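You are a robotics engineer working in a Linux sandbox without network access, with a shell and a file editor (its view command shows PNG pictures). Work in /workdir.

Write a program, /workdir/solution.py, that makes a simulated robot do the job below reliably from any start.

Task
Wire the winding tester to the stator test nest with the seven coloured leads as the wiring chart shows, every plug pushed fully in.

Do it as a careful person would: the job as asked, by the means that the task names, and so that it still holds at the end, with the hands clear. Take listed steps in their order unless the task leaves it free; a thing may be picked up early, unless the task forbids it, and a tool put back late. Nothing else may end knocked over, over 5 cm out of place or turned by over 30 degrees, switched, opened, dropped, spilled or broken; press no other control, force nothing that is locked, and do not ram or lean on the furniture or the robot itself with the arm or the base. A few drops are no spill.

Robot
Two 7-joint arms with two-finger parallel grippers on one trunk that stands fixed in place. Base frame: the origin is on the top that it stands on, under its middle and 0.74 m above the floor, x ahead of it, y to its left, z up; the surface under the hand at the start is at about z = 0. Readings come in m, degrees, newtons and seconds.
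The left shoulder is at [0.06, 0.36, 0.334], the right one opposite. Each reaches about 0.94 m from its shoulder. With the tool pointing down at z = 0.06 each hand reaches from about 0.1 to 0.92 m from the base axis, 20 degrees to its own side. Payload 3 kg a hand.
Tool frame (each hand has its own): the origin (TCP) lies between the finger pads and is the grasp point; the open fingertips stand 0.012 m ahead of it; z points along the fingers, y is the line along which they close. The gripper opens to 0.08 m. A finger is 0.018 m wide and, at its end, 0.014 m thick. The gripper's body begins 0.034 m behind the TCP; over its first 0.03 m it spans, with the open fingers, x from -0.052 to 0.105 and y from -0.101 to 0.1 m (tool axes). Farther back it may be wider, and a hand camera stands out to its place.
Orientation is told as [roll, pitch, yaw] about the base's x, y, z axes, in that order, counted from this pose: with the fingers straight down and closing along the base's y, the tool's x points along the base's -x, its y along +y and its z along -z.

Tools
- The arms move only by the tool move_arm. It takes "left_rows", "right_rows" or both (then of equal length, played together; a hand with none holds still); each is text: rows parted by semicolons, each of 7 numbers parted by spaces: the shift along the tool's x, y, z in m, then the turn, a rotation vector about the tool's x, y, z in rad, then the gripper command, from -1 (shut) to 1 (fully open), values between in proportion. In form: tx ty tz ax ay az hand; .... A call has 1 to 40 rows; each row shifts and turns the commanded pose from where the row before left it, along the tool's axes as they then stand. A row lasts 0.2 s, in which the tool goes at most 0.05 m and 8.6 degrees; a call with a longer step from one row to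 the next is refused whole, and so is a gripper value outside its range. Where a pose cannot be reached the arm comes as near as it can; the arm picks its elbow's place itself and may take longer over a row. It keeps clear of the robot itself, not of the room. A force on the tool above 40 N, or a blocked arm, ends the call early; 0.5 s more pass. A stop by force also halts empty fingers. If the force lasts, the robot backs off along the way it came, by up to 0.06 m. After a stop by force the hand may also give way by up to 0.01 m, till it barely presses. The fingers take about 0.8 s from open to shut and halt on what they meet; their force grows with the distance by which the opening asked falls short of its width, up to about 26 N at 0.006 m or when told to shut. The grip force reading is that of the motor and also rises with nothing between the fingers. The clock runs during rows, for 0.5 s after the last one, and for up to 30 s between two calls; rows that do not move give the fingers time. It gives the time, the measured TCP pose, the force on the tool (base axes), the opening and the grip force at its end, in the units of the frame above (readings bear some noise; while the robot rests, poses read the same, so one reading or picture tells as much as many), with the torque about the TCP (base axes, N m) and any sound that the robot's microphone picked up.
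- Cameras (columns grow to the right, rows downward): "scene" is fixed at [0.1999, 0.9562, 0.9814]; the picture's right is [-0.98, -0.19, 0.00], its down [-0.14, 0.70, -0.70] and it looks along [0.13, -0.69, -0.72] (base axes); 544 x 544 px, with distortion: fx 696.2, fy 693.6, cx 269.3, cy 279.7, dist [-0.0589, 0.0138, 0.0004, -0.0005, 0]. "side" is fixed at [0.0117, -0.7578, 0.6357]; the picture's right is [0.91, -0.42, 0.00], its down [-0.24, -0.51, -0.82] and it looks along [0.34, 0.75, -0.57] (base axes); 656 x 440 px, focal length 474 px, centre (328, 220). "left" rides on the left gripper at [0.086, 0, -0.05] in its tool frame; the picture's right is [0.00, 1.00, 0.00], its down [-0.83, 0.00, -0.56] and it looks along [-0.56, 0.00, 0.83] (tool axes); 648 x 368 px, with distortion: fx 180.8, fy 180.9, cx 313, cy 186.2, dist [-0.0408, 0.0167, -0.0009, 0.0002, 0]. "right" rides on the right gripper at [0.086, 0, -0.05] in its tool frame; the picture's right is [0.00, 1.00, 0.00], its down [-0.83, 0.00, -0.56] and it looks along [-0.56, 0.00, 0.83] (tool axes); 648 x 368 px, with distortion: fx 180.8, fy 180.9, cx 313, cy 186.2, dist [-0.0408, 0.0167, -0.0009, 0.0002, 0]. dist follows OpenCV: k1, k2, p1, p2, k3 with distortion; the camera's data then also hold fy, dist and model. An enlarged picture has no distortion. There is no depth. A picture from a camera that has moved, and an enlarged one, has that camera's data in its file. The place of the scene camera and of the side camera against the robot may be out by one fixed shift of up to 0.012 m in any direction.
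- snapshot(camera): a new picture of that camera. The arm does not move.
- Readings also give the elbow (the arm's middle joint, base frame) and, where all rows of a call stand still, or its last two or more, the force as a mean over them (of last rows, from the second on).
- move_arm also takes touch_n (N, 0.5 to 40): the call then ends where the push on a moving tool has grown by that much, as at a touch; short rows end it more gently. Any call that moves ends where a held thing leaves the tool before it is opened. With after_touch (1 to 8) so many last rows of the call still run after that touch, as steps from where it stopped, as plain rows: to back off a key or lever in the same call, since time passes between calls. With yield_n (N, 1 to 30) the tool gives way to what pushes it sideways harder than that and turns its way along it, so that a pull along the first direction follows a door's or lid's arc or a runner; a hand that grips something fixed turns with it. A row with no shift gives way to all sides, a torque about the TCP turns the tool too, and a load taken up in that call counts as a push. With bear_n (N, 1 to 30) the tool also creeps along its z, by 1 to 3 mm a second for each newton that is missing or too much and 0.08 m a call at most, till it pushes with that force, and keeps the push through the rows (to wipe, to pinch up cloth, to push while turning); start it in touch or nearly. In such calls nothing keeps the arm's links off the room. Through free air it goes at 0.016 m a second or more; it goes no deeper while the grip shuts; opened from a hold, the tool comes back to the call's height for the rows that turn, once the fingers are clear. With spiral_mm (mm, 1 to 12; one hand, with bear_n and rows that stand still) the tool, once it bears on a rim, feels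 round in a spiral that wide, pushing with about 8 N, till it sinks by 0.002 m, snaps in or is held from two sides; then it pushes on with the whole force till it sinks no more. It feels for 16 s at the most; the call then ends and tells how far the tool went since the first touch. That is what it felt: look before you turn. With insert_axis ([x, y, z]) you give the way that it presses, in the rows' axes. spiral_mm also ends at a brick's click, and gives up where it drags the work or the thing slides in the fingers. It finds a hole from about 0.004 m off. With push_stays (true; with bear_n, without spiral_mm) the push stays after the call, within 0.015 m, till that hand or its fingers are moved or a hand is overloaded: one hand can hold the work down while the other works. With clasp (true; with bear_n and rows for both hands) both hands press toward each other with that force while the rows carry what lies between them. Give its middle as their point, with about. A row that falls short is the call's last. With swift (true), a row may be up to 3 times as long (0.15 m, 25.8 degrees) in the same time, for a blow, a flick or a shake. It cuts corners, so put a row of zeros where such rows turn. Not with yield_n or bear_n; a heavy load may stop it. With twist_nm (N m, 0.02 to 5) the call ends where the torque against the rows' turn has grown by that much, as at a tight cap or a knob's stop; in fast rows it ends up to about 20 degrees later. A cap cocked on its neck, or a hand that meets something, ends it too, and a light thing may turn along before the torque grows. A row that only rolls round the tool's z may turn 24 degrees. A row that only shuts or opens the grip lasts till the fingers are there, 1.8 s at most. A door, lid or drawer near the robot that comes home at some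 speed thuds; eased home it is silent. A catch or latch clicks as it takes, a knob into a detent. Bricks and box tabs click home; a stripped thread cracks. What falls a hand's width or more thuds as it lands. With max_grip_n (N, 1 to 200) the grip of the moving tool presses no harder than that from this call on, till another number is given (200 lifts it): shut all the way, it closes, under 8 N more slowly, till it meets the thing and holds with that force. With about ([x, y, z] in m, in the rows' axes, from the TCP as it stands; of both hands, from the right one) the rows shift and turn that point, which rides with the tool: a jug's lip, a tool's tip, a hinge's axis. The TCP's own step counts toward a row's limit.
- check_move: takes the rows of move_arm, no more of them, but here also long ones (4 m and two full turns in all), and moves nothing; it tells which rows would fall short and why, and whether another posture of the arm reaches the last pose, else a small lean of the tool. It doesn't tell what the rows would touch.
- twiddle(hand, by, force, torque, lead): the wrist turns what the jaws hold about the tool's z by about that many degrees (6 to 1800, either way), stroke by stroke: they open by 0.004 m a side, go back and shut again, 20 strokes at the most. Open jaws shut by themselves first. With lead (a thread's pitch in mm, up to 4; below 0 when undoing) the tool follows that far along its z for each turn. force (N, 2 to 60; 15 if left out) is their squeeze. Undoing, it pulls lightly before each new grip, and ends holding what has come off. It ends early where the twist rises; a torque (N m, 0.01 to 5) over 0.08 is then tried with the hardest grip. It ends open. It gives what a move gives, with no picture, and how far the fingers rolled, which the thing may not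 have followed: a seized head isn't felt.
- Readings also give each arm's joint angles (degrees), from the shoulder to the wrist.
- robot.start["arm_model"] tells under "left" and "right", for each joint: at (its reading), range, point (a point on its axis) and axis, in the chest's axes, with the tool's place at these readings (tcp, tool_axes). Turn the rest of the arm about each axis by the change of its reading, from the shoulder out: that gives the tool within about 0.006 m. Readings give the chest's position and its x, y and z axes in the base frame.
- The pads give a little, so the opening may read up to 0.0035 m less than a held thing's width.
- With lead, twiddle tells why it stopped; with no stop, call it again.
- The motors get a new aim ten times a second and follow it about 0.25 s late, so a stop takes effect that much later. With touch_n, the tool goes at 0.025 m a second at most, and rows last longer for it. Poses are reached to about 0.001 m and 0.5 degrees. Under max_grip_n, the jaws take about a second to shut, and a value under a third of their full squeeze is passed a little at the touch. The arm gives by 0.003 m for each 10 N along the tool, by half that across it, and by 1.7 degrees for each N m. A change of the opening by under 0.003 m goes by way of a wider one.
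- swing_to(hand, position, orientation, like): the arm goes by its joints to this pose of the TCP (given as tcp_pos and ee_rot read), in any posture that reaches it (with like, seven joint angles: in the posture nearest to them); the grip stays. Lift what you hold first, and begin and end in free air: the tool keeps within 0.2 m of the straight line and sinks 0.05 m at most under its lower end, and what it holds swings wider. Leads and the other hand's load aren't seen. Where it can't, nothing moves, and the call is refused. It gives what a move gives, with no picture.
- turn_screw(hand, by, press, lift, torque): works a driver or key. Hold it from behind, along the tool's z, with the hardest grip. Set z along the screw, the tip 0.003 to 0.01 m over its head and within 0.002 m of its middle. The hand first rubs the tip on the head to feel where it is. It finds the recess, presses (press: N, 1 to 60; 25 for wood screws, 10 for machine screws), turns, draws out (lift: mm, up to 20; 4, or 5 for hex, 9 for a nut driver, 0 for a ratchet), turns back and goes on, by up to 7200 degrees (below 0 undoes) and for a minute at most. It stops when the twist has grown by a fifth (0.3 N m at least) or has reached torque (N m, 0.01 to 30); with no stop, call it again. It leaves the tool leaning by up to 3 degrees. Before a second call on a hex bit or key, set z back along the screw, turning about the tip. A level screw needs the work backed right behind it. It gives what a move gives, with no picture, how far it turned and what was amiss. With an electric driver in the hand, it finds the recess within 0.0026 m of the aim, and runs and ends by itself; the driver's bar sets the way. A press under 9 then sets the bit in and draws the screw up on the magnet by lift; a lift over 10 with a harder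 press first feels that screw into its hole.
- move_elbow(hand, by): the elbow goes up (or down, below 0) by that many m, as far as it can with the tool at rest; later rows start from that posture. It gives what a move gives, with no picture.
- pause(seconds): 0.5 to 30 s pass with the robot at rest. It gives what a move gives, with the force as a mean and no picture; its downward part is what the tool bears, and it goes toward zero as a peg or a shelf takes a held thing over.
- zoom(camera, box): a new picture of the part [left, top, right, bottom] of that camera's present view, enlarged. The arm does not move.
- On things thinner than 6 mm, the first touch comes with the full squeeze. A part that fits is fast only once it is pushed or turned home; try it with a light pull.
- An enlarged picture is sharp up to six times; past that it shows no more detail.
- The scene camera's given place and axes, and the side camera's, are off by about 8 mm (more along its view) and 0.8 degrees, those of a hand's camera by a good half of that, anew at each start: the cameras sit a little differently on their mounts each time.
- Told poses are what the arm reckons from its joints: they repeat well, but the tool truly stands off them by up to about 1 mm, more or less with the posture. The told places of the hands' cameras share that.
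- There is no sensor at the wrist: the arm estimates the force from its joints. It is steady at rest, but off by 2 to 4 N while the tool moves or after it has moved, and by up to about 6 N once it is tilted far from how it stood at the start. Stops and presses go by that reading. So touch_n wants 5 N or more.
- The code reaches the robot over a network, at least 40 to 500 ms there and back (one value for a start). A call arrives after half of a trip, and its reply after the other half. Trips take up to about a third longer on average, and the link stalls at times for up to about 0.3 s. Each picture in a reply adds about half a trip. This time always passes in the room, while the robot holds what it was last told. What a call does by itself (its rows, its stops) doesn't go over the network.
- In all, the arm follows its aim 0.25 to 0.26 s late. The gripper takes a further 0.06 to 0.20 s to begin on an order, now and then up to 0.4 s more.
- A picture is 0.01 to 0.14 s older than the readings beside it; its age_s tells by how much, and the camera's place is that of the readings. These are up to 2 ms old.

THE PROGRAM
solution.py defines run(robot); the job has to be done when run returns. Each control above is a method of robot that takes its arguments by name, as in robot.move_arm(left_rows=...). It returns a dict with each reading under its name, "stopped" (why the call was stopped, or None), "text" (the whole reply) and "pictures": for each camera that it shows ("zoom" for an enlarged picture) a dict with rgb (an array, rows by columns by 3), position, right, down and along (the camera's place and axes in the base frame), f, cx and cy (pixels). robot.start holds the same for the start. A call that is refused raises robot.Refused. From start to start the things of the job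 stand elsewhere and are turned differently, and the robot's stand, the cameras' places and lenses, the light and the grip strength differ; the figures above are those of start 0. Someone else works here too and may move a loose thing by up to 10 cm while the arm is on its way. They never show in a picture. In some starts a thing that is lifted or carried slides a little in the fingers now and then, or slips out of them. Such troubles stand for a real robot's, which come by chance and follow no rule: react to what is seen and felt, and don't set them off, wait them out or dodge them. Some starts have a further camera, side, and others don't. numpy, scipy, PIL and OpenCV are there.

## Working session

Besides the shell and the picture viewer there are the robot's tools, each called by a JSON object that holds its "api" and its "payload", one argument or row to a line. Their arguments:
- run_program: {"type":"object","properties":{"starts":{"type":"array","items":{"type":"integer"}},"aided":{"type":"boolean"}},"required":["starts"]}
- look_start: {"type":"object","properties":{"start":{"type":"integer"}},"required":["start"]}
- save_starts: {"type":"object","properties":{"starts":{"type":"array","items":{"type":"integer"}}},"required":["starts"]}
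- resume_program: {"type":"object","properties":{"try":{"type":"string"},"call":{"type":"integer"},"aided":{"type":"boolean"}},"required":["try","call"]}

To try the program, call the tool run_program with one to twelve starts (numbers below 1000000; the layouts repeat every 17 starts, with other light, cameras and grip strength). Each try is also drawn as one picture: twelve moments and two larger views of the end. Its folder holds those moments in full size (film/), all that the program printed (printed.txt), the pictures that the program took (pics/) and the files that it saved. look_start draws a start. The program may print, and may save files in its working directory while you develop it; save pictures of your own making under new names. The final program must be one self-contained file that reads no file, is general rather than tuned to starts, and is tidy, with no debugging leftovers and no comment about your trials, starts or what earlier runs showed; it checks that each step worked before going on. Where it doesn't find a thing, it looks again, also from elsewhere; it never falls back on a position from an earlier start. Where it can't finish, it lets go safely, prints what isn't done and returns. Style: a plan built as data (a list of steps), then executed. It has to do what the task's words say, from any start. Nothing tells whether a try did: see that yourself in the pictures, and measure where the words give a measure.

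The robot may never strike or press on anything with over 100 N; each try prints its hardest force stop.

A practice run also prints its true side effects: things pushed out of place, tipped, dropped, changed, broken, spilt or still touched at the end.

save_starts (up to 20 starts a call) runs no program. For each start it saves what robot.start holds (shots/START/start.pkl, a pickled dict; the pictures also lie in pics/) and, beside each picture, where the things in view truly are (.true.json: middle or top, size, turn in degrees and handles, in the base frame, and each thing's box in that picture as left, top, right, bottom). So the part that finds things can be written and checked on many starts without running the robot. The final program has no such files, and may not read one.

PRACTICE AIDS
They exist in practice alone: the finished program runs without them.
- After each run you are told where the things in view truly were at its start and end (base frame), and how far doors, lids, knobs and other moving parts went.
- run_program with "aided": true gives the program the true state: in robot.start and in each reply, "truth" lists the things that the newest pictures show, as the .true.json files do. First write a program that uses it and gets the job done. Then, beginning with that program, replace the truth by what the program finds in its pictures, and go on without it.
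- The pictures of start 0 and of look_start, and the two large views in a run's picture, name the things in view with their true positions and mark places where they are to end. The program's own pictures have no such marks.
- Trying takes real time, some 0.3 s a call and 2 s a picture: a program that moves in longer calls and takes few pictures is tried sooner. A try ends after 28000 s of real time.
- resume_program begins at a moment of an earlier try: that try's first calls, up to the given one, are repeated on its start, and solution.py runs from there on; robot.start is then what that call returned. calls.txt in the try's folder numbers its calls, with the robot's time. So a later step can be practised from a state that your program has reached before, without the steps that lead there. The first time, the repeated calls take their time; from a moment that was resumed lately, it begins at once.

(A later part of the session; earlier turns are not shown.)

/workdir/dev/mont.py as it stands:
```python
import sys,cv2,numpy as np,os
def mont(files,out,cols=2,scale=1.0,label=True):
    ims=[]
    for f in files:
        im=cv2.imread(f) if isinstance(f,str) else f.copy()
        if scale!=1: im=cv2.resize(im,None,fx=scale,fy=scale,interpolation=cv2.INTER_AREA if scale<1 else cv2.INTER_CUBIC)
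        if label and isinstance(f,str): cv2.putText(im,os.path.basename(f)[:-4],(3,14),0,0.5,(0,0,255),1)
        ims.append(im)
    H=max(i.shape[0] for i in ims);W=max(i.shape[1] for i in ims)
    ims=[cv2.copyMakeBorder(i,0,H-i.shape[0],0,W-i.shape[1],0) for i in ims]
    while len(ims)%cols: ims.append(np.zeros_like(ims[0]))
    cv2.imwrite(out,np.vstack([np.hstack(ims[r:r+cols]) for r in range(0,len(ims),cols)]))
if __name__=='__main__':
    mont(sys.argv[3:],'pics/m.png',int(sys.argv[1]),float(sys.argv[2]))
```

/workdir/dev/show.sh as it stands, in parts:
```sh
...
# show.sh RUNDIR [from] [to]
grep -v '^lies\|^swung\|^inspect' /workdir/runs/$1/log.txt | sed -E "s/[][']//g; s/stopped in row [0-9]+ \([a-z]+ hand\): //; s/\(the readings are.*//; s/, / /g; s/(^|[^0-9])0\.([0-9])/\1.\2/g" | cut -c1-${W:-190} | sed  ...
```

```bash
cd /workdir; sed -n 361,720p src/f_job.py; cat dev/dbg.py
```

```text
        yaws = np.where(trails > 0.03, bearing(face - spots), yaws)
        faces = spots + trails[:, None] * heading(yaws)
        drops = faces - np.minimum(0.8 * run, trails + 0.11)[:, None] * heading(yaws)
        tops = np.where(trails[:, None] > 0.03, spots, faces - min(0.8 * run, 0.04) * heading(yaws)) + heights[:, None] * UP
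        fars = faces - (LEAD_LENGTH - 0.02) * heading(yaws)

        costs = (self.awkwardness(end.colour, faces, yaws) + 0.15 * np.linalg.norm((faces - face) * LEVEL, axis=1)
                 + 0.0002 * abs(wrap(yaws + flip - start.yaw)) + 0.02 * self.setbacks * self.random.random(len(yaws)))
        for spot in self.bad_spots[end.colour][-6:]:
            costs += 0.04 * ramp(np.linalg.norm(faces - spot, axis=1), 0.08, 0)
        if len(room.open_boxes(end.colour)) == 2:
            leftward = np.sign(room.aside(face) - room.aside(end.course[-1]))
            costs[leftward * (room.aside(faces) - room.aside(fars if hold.whole else end.course[-1])) < -0.05] = np.inf
        if hold.whole:
            costs += self.awkwardness(end.colour, fars, yaws + 180)
            costs[(depths > -0.1) | (abs(room.depth(fars) + 0.19) > 0.09) | (abs(room.aside(fars)) > 0.46)] = np.inf
        else:
            # The springy cable keeps the plug only where it points on along the rest of the lead.
            behind = end.course[np.argmin(abs(end.run - run - 0.25))]
            shortening = np.linalg.norm((start.at - behind) * LEVEL) - np.linalg.norm(drops - behind, axis=1)
            costs += 0.0012 * abs(wrap(yaws - bearing(drops - behind))) + 0.4 * (run > PLUG_LENGTH) * np.maximum(shortening, 0)
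            costs += 0.5 * np.maximum(np.linalg.norm(faces - end.course[-1], axis=1) - end.run[-1], 0)
            costs[(spare < 0) | (np.linalg.norm(drops - anchor, axis=1) > leash)] = np.inf

        # A cable is let go while it hangs: pressed onto the bench, it would spring up over the finger pads.
        low = 0.026 if run < PLUG_LENGTH else np.clip(0.02 + 0.5 * run, 0.05, 0.11)
        takers = self.hands_for(end)
        for k in np.argsort(costs)[:min(np.isfinite(costs).sum(), 4000)]:
            hoist = [fars[k] + 0.03 * heading(yaws[k]) + (LEAD_LENGTH - run) * UP] if hold.whole else []
            path = [start.at_height(max(start.at[2], 0.07)),
                    *(Pose(at, yaws[k] + flip, start.pitch if run < PLUG_LENGTH else 0)
                      for at in (*hoist, tops[k], drops[k] + min(low, heights[k]) * UP, drops[k] + 0.14 * UP))]
            if (max(hand.strain(pose) for pose in path[1:]) < 0.9 and abs(hand.unwound(path[1]).yaw - hand.unwound(start).yaw) < 150
                    and any(self.at_ease(taker, end, faces[k], yaws[k]) for taker in takers)
                    and self.room.clearance(*path[1:]) > MARGIN and self.free(hand, *path, margin=MARGIN - 0.004)):
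                self.chosen = round(costs[k], 3), faces[k], yaws[k]  #dbg
                yield faces[k], path

    def at_ease(self, hand, end, face, yaw):
        """Whether a hand could take the plug of a loose end to its socket from about this place."""
        grips = [plug_grip(face, yaw + skew) for skew in (0, -12, 12)]
        return (all(hand.strain(grip) < 0.8 for grip in grips) and self.room.clearance(*grips) > MARGIN + 0.01
                and self.route(hand, grips[0], end) is not None)

    def lay_down(self, hold):
        hand = self.hand
        for place, path in islice(self.resting_places(hand, hold), 40):
            if hand.can(*path):
                break
        else:
            raise Trouble(f"there is no place for the {self.held} lead")
        self.bad_spots[self.held] += [hold.end.course[0], place]
        log("lay", *self.chosen, *path[1:-1])  #dbg
        guard = {"touch_n": TUG} if self.room.filled else {}
        hand.go(*path[:-2], step=0.022, angle=6, **guard)
        hand.go(path[-2], step=0.012, **guard)
        if hold.run > PLUG_LENGTH:
            self.shed()
        else:
            self.held = None
            hand.grip(0.035)

    def shed(self):
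        """Open wide and rise; slip out from under a cable that is seen to stay on a finger."""
        hand, colour, self.held = self.hand, self.held, None
        hand.grip(FULL_OPENING)
        for ahead in (0.03, -0.02, 0.03, None):
            hand.move(hand.pose.at_height(0.14), step=0.02, touch_n=TUG)
            self.last_release = hand, hand.pose
            side = hanging_side(hand.look(hand.pose.at, 2), self.room, colour)
            log("shed", ahead, side, hand.pose.at)  #dbg
            if not side or ahead is None:
                return
            self.swerve(hand, side, ahead)

    def swerve(self, hand, side, ahead):
        """Lay a cable that hangs on one finger on the bench, and draw that finger out sideways."""
        low = hand.pose.at_height(0.035)
        beside = low.moved(0.05 * side * heading(low.yaw + 90) + ahead * heading(low.yaw))
        if self.free(hand, low, beside, beside.at_height(0.14), margin=0.003):
            hand.move(low, beside, step=0.01, touch_n=TUG)

    def unhook(self, hand, pose):
        """Go back to where a cable was let go and swerve to either side, in case it hangs on the hand unseen."""
        log("unhook", hand.side, pose)  #dbg
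        self.last_release = None
        self.use(hand)
        hand.opening = FULL_OPENING
        for side in (1, -1):
            self.travel(hand, pose)
            self.swerve(hand, side, 0.03)

    # ------------------------------------------------------------ plugging in

    def connect(self, colour):
        """Plug in both ends of a lead, first shifting an end whose plug the fingers cannot get at."""
        for count in range(7):
            if not self.room.open_boxes(colour) or self.out_of_time():
                break
            self.survey()
            ends = self.loose_ends(colour)
            log("==", colour, self.hand.reply["time_s"], [(e.plug, len(e.course)) for e in ends], dump(self.map))  #dbg
            if not ends:
                raise Trouble(f"the {colour} lead is not in view")
            # A socket that only one hand reaches comes first, while the lead can still be laid anywhere.
            ends = [end for end in ends if len(self.hands_for(end)) == 1 and self.setbacks % 2 == 0] or ends
            stubborn = count == 0 and self.setbacks % 3 == 2
            if not stubborn and (end := self.choose_plug(ends)):
                self.plug_in(end)
            elif hold := self.choose_hold(ends):
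                self.shift(hold)
            else:
                raise Trouble(f"neither hand can get at the {colour} lead")
        if self.room.open_boxes(colour):
            raise Trouble(f"the {colour} lead does not come to lie where its plug can be gripped")

    def box_for(self, end):
        """The box that a loose end goes to: the lead's left end to the left one."""
        room = self.room
        leftward = room.aside(end.course[0]) - room.aside(end.course[-1])
        return max(room.open_boxes(end.colour), key=lambda box: leftward * room.aside(room.panels[box].middle))

    def ready_pose(self, end):
        """Where the hand holds an end's plug right in front of its socket."""
        panel = self.room.panels[box := self.box_for(end)]
        return plug_grip(self.room.socket(end.colour, box) - STANDOFF * panel.inward, panel.yaw)

    def hands_for(self, end):
        """The hands that reach an end's socket."""
        strains = {hand: hand.strain(self.ready_pose(end)) for hand in self.hands.values()}
        return [hand for hand, strain in strains.items() if strain <= max(0.95, min(strains.values()))]

    def lies_free(self, bench, plug):
        """Whether nothing lies over a plug, and no other plug where the fingers go beside it."""
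        beside = bench.mean(bench.bulky(plug.colour), plug.face, plug.yaw,
                            range(-36, -11, 3), [*range(-28, -9, 2), *range(10, 29, 2)])[0]
        over = bench.mean(bench.others(plug.colour), plug.face, plug.yaw, range(-44, 1, 2), [-3, 0, 3])[0]
        log("lies", plug.colour, round(beside, 3), round(over, 3))  #dbg
        return beside < 0.03 and over < 0.06

    def route(self, hand, grip, end):
        """The way from a plug on the bench to the air in front of its socket, or None."""
        room, anchor, ready = self.room, self.room.anchor(end.colour), self.ready_pose(end)
        if hand not in self.hands_for(end) or not self.free(hand, grip, grip.at_height(TRAVEL_HEIGHT), margin=MARGIN + 0.002):
            return None
        # Lanes along the panels, by depth and the hand's pitch; the last one passes the hand's own shoulder.
        lanes = [(-0.19, GRIP_PITCH), (-0.15, GRIP_PITCH), (-0.13, GRIP_PITCH), (-0.1, GRIP_PITCH), (-0.09, 2)]
        for z, (depth, pitch) in product((CARRY_HEIGHT, 0.135), lanes if anchor is None else lanes[2:]):
            lifted = grip.at_height(z)
            entry, before = (replace(pose, at=room.place(depth, room.aside(pose.at), z), pitch=pitch) for pose in (grip, ready))
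            if anchor is not None and np.linalg.norm(entry.at - anchor) > CABLE_LENGTH - 0.02:
                entry = entry.moved((lifted.at - entry.at) / 2 + 0.1 * (anchor - entry.at) * LEVEL)
            entries = [lifted] * int(room.depth(grip.at) < depth) + [entry, replace(entry, yaw=ready.yaw)]
            for path in ([lifted, entry, before, ready.at_height(CARRY_HEIGHT)] for entry in entries):
                if self.free(hand, *path):
                    return path
        return None

    def choose_plug(self, ends):
        """An end whose plug can be taken as it lies, or None; the hand for it is brought in."""
        options = []
        for end, hand in product((end for end in ends if end.plug and self.lies_free(self.map, end.plug)), self.hands.values()):
            grip = plug_grip(end.plug.face, end.plug.yaw)
            if path := self.route(hand, grip, end):
                swing = abs(hand.unwound(grip).yaw - hand.unwound(path[-1]).yaw)
                cost = (hand.strain(grip) + 2 * hand.strain(path[-1]) + swing / 100 - 8 * self.room.depth(grip.at)
                        + self.setbacks * self.random.random())
                options.append((cost, hand, end, [grip.at_height(TRAVEL_HEIGHT), grip, *path]))
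        for _, hand, end, path in sorted(options, key=lambda option: option[0]):
            self.approach(hand)
            if hand.can(*path):
                return end
        return None

    def pick(self, plug):
        """Look at a plug from close by and grip it."""
        hand = self.hand
        hand.opening = 0.025
        self.travel(hand, plug_grip(plug.face, plug.yaw).at_height(HOVER_HEIGHT))
        for _ in range(3):
            bench = self.close_look(plug.point(-0.016))
            seen = min(bench.plugs(plug.colour, 2), default=None, key=lambda p: np.linalg.norm(p.face - plug.face))
            log("hover", plug, seen, truth(hand, plug.colour), dump(bench, seen, "close"))  #dbg
            if seen is None or abs(wrap(seen.yaw - plug.yaw)) > 45:
                raise Trouble(f"the {plug.colour} plug is no longer there")
            seen.face = seen.point(-0.003)
            settled = np.linalg.norm(seen.face - plug.face) < 0.008 and abs(wrap(seen.yaw - plug.yaw)) < 8
            plug, grip = seen, plug_grip(seen.face, seen.yaw)
            if not self.free(hand, grip, grip.at_height(HOVER_HEIGHT), margin=MARGIN - 0.002):
                raise Trouble(f"the {plug.colour} plug is out of the hand's reach")
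            hand.go(grip.at_height(HOVER_HEIGHT))
            if settled:
                break
        self.lies_free(bench, plug)  #dbg
        self.descend(grip)
        self.held, self.last_release, width = plug.colour, None, hand.grip(0)
        log("grip", width, hand.pose.at - grip.at, hand.read("ft_force"), hand.read("joint angles"))  #dbg
        if not is_plug(width):
            raise Trouble(f"the fingers did not close on the {plug.colour} plug alone")
        return grip

    def plug_in(self, end):
        """Take a plug to its socket, push it in and see that it sits."""
        hand, room, colour, box, ready = self.hand, self.room, end.colour, self.box_for(end), self.ready_pose(end)
        planned = self.route(hand, plug_grip(end.plug.face, end.plug.yaw), end)
        grip = self.pick(end.plug)
        path = self.route(hand, grip, end) or [grip.at_height(planned[0].at[2]), *planned]
        log("route", hand.side, *path[1:3])  #dbg
        guard = {} if room.anchor(colour) is None else {"touch_n": TUG}
        hand.go(path[0], step=0.02, **guard)
        hand.go(*path[1:], step=0.03, angle=6, **guard)
        hand.go(ready, step=0.012, **guard)
        hand.look(hand.pose.at, 4)  #dbg
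        log("held", held_truth(hand, colour), hand.read("width"), hand.read("ft_force"), hand.reply["time_s"])  #dbg
        if not is_plug(hand.read("width")):
            raise Trouble(f"the {colour} plug slipped in the fingers")
        if not self.insert(ready.moved(STANDOFF * room.panels[box].inward)):
            hand.go(ready.moved(-0.01 * room.panels[box].inward), path[-2], step=0.02)
            self.lay_down(Hold(replace(end, plug=Plug(colour, hand.pose.at, 0)), hand.pose, 0, GRIP_BACK))
            raise Trouble(f"the {colour} plug does not go into socket {label(colour, box)}")
        room.filled.add((colour, box))
        self.leave_plug()
        self.inspect(box, LABELS[box].index(label(colour, box)))

    def push(self, seat, force):
        """Push the held plug along its axis till it resists; returns how far it is then short of its seat."""
        hand, inward = self.hand, heading(seat.yaw)
        hand.move(seat.moved(0.010 * inward), step=0.0015, touch_n=force)
        log("push", bool(hand.reply["stopped"]), hand.pose.at - seat.at, hand.read("ft_force"), hand.reply.get("heard"), hand.read("width"))  #dbg
        return self.shortfall(seat)

    def shortfall(self, seat):
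        """How far the held plug is from its seat; the spring of its pin snaps as it gets there."""
        return 0 if "snap" in str(self.hand.reply.get("heard")) else (seat.at - self.hand.pose.at) @ heading(seat.yaw)

    def insert(self, seat):
        """Push the held plug in, feeling round for the hole if the pin meets the rim; returns whether it is in."""
        hand, inward = self.hand, heading(seat.yaw)
        short = self.push(seat, 18)
        if short > 0.007:
            hand.go(seat.moved(-(short + 0.003) * inward))
            hand.move(hand.pose, hand.pose, bear_n=18, spiral_mm=6, insert_axis=list(inward @ hand.pose.axes))
            short = self.shortfall(seat)
            log("spiral", hand.pose.at - seat.at, hand.reply["stopped"][:20], hand.reply.get("heard"))  #dbg
            if 0 < short < 0.011:
                # The plug sits askew in the fingers; back on the socket's axis, the pin turns it straight.
                hand.move(seat.moved(-short * inward), step=0.001)
                short = self.push(seat, 22)
        return -0.006 < short < 0.008

    def leave_plug(self):
        """Let go of a plug in its socket and lift the fingers out from between its neighbours."""
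        hand, inward, self.held = self.hand, heading(self.hand.pose.yaw), None
        hand.release_pressing(0.002 * inward, BESIDE_PLUG)
        log("release", hand.pose.at, hand.reply["stopped"], hand.reply.get("heard"), hand.read("width"))  #dbg
        hand.go(hand.pose.moved(0.02 * UP), step=0.01)
        hand.go(hand.pose.moved(0.1 * UP - 0.01 * inward))

    # ------------------------------------------------------------ checking

    def gaps(self, box, index):
        """Look down on the plugs about a socket; returns how far each stands out, by colour."""
        panel, gaps = self.room.panels[box], {}
        target = panel.socket(index) - 0.03 * panel.inward
        above = Pose(target + 0.04 * panel.inward, panel.yaw, 12).at_height(0.19)
        if self.hand.strain(above) > 0.95:
            self.approach(self.hands[OTHER[self.hand.side]])
        self.travel(self.hand, above)
        view = self.hand.look(target, 4)
        for colour in COLOURS:
            if (colour, box) in self.room.filled and abs(LABELS[box].index(label(colour, box)) - index) <= 2:
                gaps[colour] = plug_gap(view, panel, self.room.socket(colour, box), colour)
        log("gaps", box, {c: g and round(float(g) * 1000, 1) for c, g in gaps.items()})  #dbg
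        self.room.filled -= {(colour, box) for colour, gap in gaps.items() if gap is None}
        gaps = {colour: gap for colour, gap in gaps.items() if gap is not None}
        flush = min(sorted(gaps.values())[(len(gaps) - 1) // 2], 0.0012) if gaps else 0
        return {colour: gap - flush for colour, gap in gaps.items()}

    def inspect(self, box, index):
        """Press home the plugs about a socket that stand out, and strike off those that are not in it."""
        pressed = []
        while True:
            gaps = self.gaps(box, index)
            proud = [colour for colour, gap in gaps.items() if gap > (0.0006, 0.001, 0.001, 1)[pressed.count(colour)]]
            if not proud:
                break
            pressed.append(proud[0])
            self.press(proud[0], box, gaps[proud[0]])
        for colour, gap in gaps.items():
            if gap > 0.0015:
                raise Trouble(f"the {colour} plug does not go fully into socket {label(colour, box)}")

    def press(self, colour, box, gap):
        """Grip a plug that stands out of its socket and push it home."""
        hand, panel = self.hand, self.room.panels[box]
        seat = plug_grip(self.room.socket(colour, box), panel.yaw).moved(-0.003 * UP)
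        grip = seat.moved(-min(gap, PIN_LENGTH - 0.003) * panel.inward)
        hand.opening = BESIDE_PLUG
        hand.go(grip.at_height(0.15))
        self.descend(grip)
        log("press", colour, box, gap)  #dbg
        if is_plug(hand.grip(0)):
            self.push(seat, 26)
        self.leave_plug()

    def inspect_box(self, box):
        """See that every plug on a box is still in, and fully."""
        panel = self.room.panels[box]
        self.approach(min(self.hands.values(), key=lambda hand: hand.strain(plug_grip(panel.middle, panel.yaw))))
        for index in (1.5, 4.5):
            self.inspect(box, index)

    def withdraw(self):
        for hand in (self.hand, self.hands[OTHER[self.hand.side]]):
            self.park(hand)


# ---------------------------------------------------------------- the plan

def execute(job, plan):
    """Carry out the steps in turn, each anew after a setback; returns the troubles of those that did not work."""
    troubles = []
    for step, *details in plan:
        for job.setbacks in range(ATTEMPTS):
            try:
                step(job, *details)
                break
            except (Trouble, job.hand.robot.Refused) as trouble:
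                log("TROUBLE", trouble)  #dbg
                with suppress(Trouble, job.hand.robot.Refused):
                    job.let_go()
                if job.setbacks == ATTEMPTS - 1 or job.out_of_time():
                    troubles.append(str(trouble))
                    break
    return troubles


def run(robot):
    job = Job(robot)
    chart_picture(job)  #dbg
    troubles = execute(job, [(Job.find_boxes,)]) or execute(job, [(Job.calibrate,)])
    if not troubles:
        execute(job, [(Job.find_leads,), (Job.spread_leads,)])
        for _ in range(ROUNDS):
            plan = [(Job.connect, colour) for colour in job.order] + [(Job.inspect_box, box) for box in LABELS]
            troubles = execute(job, plan)
            if not troubles and len(job.room.filled) == 2 * len(CHART) or job.out_of_time():
                break
    troubles += execute(job, [(Job.withdraw,)])
    troubles += [f"the {colour} lead is not in socket {label(colour, box)} of the {box}"
                 for colour, box in product(COLOURS, LABELS) if not job.room or (colour, box) not in job.room.filled]
    print("\n".join(f"Not done: {trouble}." for trouble in troubles) or "All seven leads are in, every plug fully.")


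_LOG = open('log.txt', 'w')
_N = [0]
def _f(x):
    if isinstance(x, np.ndarray): return np.round(x, 4).tolist()
    if isinstance(x, (float, np.floating)): return round(float(x), 4)
    if isinstance(x, Pose): return 'Pose(%s y%.1f p%.1f r%.1f)' % (_f(x.at), x.yaw, x.pitch, x.roll)
    if isinstance(x, Plug): return 'Plug(%s y%.1f s%.2f)' % (_f(x.face[:2]), x.yaw, x.score)
    if isinstance(x, Panel): return 'Panel(%s y%.2f)' % (_f(x.middle), x.yaw)
    if isinstance(x, (list, tuple)): return [_f(v) for v in x]
    if isinstance(x, dict): return {k: _f(v) for k, v in x.items()}
    return x
def log(*a):
    print(*[_f(x) for x in a], file=_LOG, flush=True)
def truth(hand, c):
    return [(t['centre'], t.get('tilt')) for t in hand.truth if c in t['name'] and 'plug' in t['name']]
def held_truth(hand, c):
    p = hand.pose; R = turn(0, 0, p.yaw)
    return [((np.array(a) - p.at) @ R * 1000, b) for a, b in truth(hand, c) if np.linalg.norm(np.array(a) - p.at) < 0.05]
_BGR = {'red':(0,0,255),'yellow':(0,255,255),'blue':(255,80,0),'white':(255,255,255),'black':(255,0,255),'orange':(0,140,255),'green':(0,255,0)}
def dump(m, plug=None, name='map'):
    im = np.clip(m.rgb[:, :, ::-1] * 1.3, 0, 255).astype(np.uint8).copy()
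    px = lambda p: tuple(int(round(x)) for x in ((p[:2] - m.low) / m.step)[::-1])
    ends = getattr(m, 'shown', [])
    for e in ends:
        for p in e.course: cv2.circle(im, px(p), 1, (255, 255, 0), -1)
    for p in [e.plug for e in ends] + [plug]:
        if p is None: continue
        l = heading(p.yaw + 90) * 0.009
        cv2.polylines(im, [np.array([px(p.face+l), px(p.point(0.014)), px(p.face-l), px(p.point(-0.032)-l), px(p.point(-0.032)+l)])], True, _BGR[p.colour], 1)
    _N[0] += 1
    f = '%s_%03d.jpg' % (name, _N[0])
    cv2.imwrite(f, im[::-1, ::-1], [cv2.IMWRITE_JPEG_QUALITY, 92])
    return f
_LOOKS = open('looks.txt', 'w')
def log_look(hand, target):
    import sys
    p = hand.pose
    print([sys._getframe(2).f_code.co_name, hand.side, _f(p.at), _f(p.yaw), _f(p.pitch), _f(p.roll), float(hand.read('width')), _f(np.asarray(target))], file=_LOOKS, flush=True)
def chart_picture(job):
    h = job.hand
    h.move(Pose([0.40, 0.16, 0.33], 0, -10), Pose([0.38, 0.05, 0.25], 0, -40))
    h.look(np.array([0.6, 0.1, 0.2]), 1.6)
    h.move(Pose([0.40, 0.2, 0.33], 0, 0))
def callers():
    import inspect
    return [f.function for f in inspect.stack()[2:6]]
```

```bash
cd /workdir; for s in 45 29 31 15 33 18 23 43 34 36 56 39; do echo "== $s"; grep -E '^(LIMIT|short|elbow|unhook|TROUBLE|spiral|press|swing refused)' runs/019_start$s/log.txt | sed -E "s/[][']//g; s/stopped in row [0-9]+ \([a-z]+ hand\): //; s/\(the readings are.*//; s/, / /g; s/(^|[^0-9])0\.([0-9])/\1.\2/g" | cut -c1-230 | head -$([ $s = 39 -o $s = 56 ] && echo 0 || echo 14); done
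```

```text
== 45
press green nest .0016
spiral .0068 -.0001 -.0032 stopped in row 2 (ri snap
== 29
spiral -.0075 -.0003 .0033 stopped in row 2 (le None
press black nest .0065
== 31
spiral -.0055 .0009 .0028 stopped in row 2 (le None
spiral .0042 .0013 -.0045 stopped in row 2 (ri snap
== 15
spiral .005 .0009 -.0042 stopped in row 2 (ri snap
short 2 Pose(.429 -.271 .1801 y.2 p-8.9 r-.1) Pose(.4585 -.2723 .19 y.1 p12.0 r.0) -20.7 9.5 40.4 132.6 163.0 -32.8 -147.7 .1858 -.35 .6351 -1.0 .8 .3 None
elbow -20.8 9.5 40.5 132.6 163.0 -32.7 -147.7 .1858 -.35 .6351
short 1 Pose(.429 -.2711 .1801 y.2 p-8.9 r-.1) Pose(.4585 -.2723 .19 y.1 p12.0 r.0) -20.8 9.5 40.5 132.6 163.0 -32.7 -147.7 .1859 -.351 .6351 -1.0 1.1 .0 None
elbow -20.8 9.5 40.5 132.6 163.0 -32.7 -147.7 .1859 -.351 .6351
short 0 Pose(.4293 -.2722 .1789 y.3 p-8.5 r.2) Pose(.4585 -.2723 .19 y.1 p12.0 r.0) -21.3 10.0 40.5 132.4 163.3 -32.8 -148.4 .188 -.3521 .6339 -.4 .7 -.9 None
TROUBLE the right arm stopped: out of reach
press black tester .0101
press orange nest .0006
press green nest .0008
press white nest .0007
press green nest .0092
press orange nest .0026
press white nest .0026
== 33
short 2 Pose(.3264 -.5344 .0839 y-76.5 p-15.9 r-.2) Pose(.3262 -.5344 .0405 y-76.9 p-16.0 r.0) 3.9 1.3 -46.9 165.4 -86.3 7.9 118.9 .1281 -.4161 .6488 -2.7 .3 .8 None
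elbow 3.9 1.3 -46.9 165.4 -85.9 8.0 118.5 .127 -.4161 .6489
short 1 Pose(.3265 -.5346 .084 y-76.4 p-15.8 r-.3) Pose(.3262 -.5344 .0405 y-76.9 p-16.0 r.0) 3.9 1.3 -46.9 165.4 -85.9 8.0 118.5 .127 -.4161 .6489 -3.1 -.2 1.3 None
elbow 3.9 1.3 -46.9 165.4 -85.9 8.0 118.5 .127 -.4161 .6489
short 0 Pose(.3265 -.5345 .084 y-76.4 p-15.8 r-.3) Pose(.3262 -.5344 .0405 y-76.9 p-16.0 r.0) 3.9 1.3 -46.9 165.4 -85.9 8.0 118.5 .127 -.4161 .6489 -3.0 -.1 .8 None
TROUBLE the right arm stopped: out of reach
press orange tester .0055
== 18
LIMIT move grip shift spread_leads Pose(.3863 .3454 .0154 y83.0 p-16.2 r-.1) -.3 -1.3 1.9
short 2 Pose(.3238 .2016 .2064 y79.8 p-11.8 r-.3) Pose(.3245 .3412 .088 y73.0 p.0 r.0) 14.0 26.6 52.1 118.6 -29.9 36.2 4.1 .225 -.252 .594 -.6 .3 .3 ng left the tool; the commanded pose is now the measured one
TROUBLE the right arm stopped: the held thing left the tool; the commanded pose is now the measured one
LIMIT move grip shift spread_leads Pose(.3105 .2525 .0134 y84.9 p-.1 r-.1) -.2 .2 .2
press orange tester .0049
LIMIT release_pressing leave_plug press inspect Pose(.4363 .0745 .055 y.0 p-15.9 r-.3) -.5 .3 .4
== 23
TROUBLE the fingers came down on something
TROUBLE the fingers missed the blue lead
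spiral .0109 .001 -.0025 stopped in row 2 (le None
short 2 Pose(.3289 .0597 .0543 y.1 p-16.2 r-.3) Pose(.3292 .0604 .026 y-.1 p-16.1 r.0) 95.1 20.9 -44.0 158.7 -20.3 -4.2 74.7 .102 .187 .6079 -.7 -1.3 .6 ose now lies on the rows line as far along as the tool got
short 1 Pose(.329 .0601 .0533 y-.0 p-16.1 r-.3) Pose(.3292 .0604 .026 y-.1 p-16.1 r.0) 94.9 21.1 -43.7 158.7 -20.0 -4.4 74.5 .1021 .1861 .6071 .1 -1.6 .3 ose now lies on the rows line as far along as the tool got
short 0 Pose(.3288 .0598 .0526 y.0 p-16.1 r-.3) Pose(.3292 .0604 .026 y-.1 p-16.1 r.0) 94.7 21.3 -43.5 158.7 -19.9 -4.6 74.4 .1031 .1859 .6071 -.5 -1.1 .0 ose now lies on the rows line as far along as the tool got
TROUBLE the left arm stopped: the force on the tool changed by as much as was asked; the commanded pose now lies on the rows line as far along as the tool got
press black tester .0006
press green nest .0064
spiral .0021 -.0002 .0005 stopped in row 2 (ri snap
== 43
TROUBLE the fingers missed the orange lead
spiral -.0047 -.0002 .0022 stopped in row 2 (le None
short 2 Pose(.3452 -.4906 .0922 y-77.4 p-16.0 r-.1) Pose(.3449 -.4898 .0405 y-77.5 p-16.0 r.0) 3.4 -3.2 -36.2 167.9 -76.5 13.5 119.3 .1119 -.4058 .653 -1.9 .2 .1 None
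elbow 3.4 -3.3 -36.2 167.9 -76.5 13.5 119.2 .111 -.4059 .6531
short 1 Pose(.345 -.4911 .0917 y-77.3 p-16.0 r-.1) Pose(.3449 -.4898 .0405 y-77.5 p-16.0 r.0) 3.3 -3.0 -36.2 167.8 -76.7 13.3 119.4 .1131 -.406 .653 -1.5 -.1 1.3 None
elbow 3.3 -3.0 -36.2 167.8 -76.7 13.3 119.4 .1131 -.406 .653
short 0 Pose(.345 -.4911 .0917 y-77.3 p-16.0 r-.1) Pose(.3449 -.4898 .0405 y-77.5 p-16.0 r.0) 3.3 -3.0 -36.2 167.8 -76.7 13.3 119.4 .1131 -.406 .653 -1.3 -.3 1.0 None
TROUBLE the right arm stopped: out of reach
short 2 Pose(.3445 -.4901 .0906 y-77.6 p-16.0 r-.2) Pose(.3448 -.49 .0405 y-77.5 p-16.0 r.0) -3.4 -2.6 -29.2 167.8 -76.4 13.0 119.7 .115 -.4041 .653 -1.2 -.4 .9 None
elbow -3.4 -2.6 -29.2 167.8 -76.4 13.0 119.7 .115 -.4041 .653
short 1 Pose(.344 -.49 .0901 y-77.6 p-16.0 r-.2) Pose(.3448 -.49 .0405 y-77.5 p-16.0 r.0) -3.7 -2.5 -29.0 167.8 -76.6 12.9 119.9 .115 -.4041 .653 -.9 .3 -1.1 None
elbow -3.7 -2.5 -29.0 167.8 -76.6 12.9 119.9 .115 -.4041 .653
short 0 Pose(.3443 -.4903 .0889 y-77.5 p-15.5 r-.4) Pose(.3448 -.49 .0405 y-77.5 p-16.0 r.0) -3.9 -2.1 -28.8 167.8 -75.4 12.5 118.7 .1179 -.404 .6518 -.5 .1 -.5 None
TROUBLE the right arm stopped: out of reach
== 34
spiral -.0056 -.0011 .0034 stopped in row 2 (le None
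press blue nest .0059
press blue tester .005
press orange nest .0066
spiral .002 -.0008 .0007 stopped in row 2 (ri snap
== 36
press black nest .004
== 56
== 39
```

```bash
cd /workdir; python3 dev/mont.py 3 0.6 runs/019_start31/pics/002_zoom.png runs/019_start15/pics/002_zoom.png runs/019_start33/pics/002_zoom.png; python3 -c "
from PIL import Image
ims=[Image.open(f'/workdir/runs/019_start{s}/pics/002_zoom.png') for s in (31,15,33)]
print(ims[0].size)
w,h=ims[0].size
m=Image.new('RGB',(w,h*3))
for i,im in enumerate(ims): m.paste(im.rotate(180),(0,h*i))
m.save('/workdir/pics/m.png')"
```

```text
(648, 372)
```

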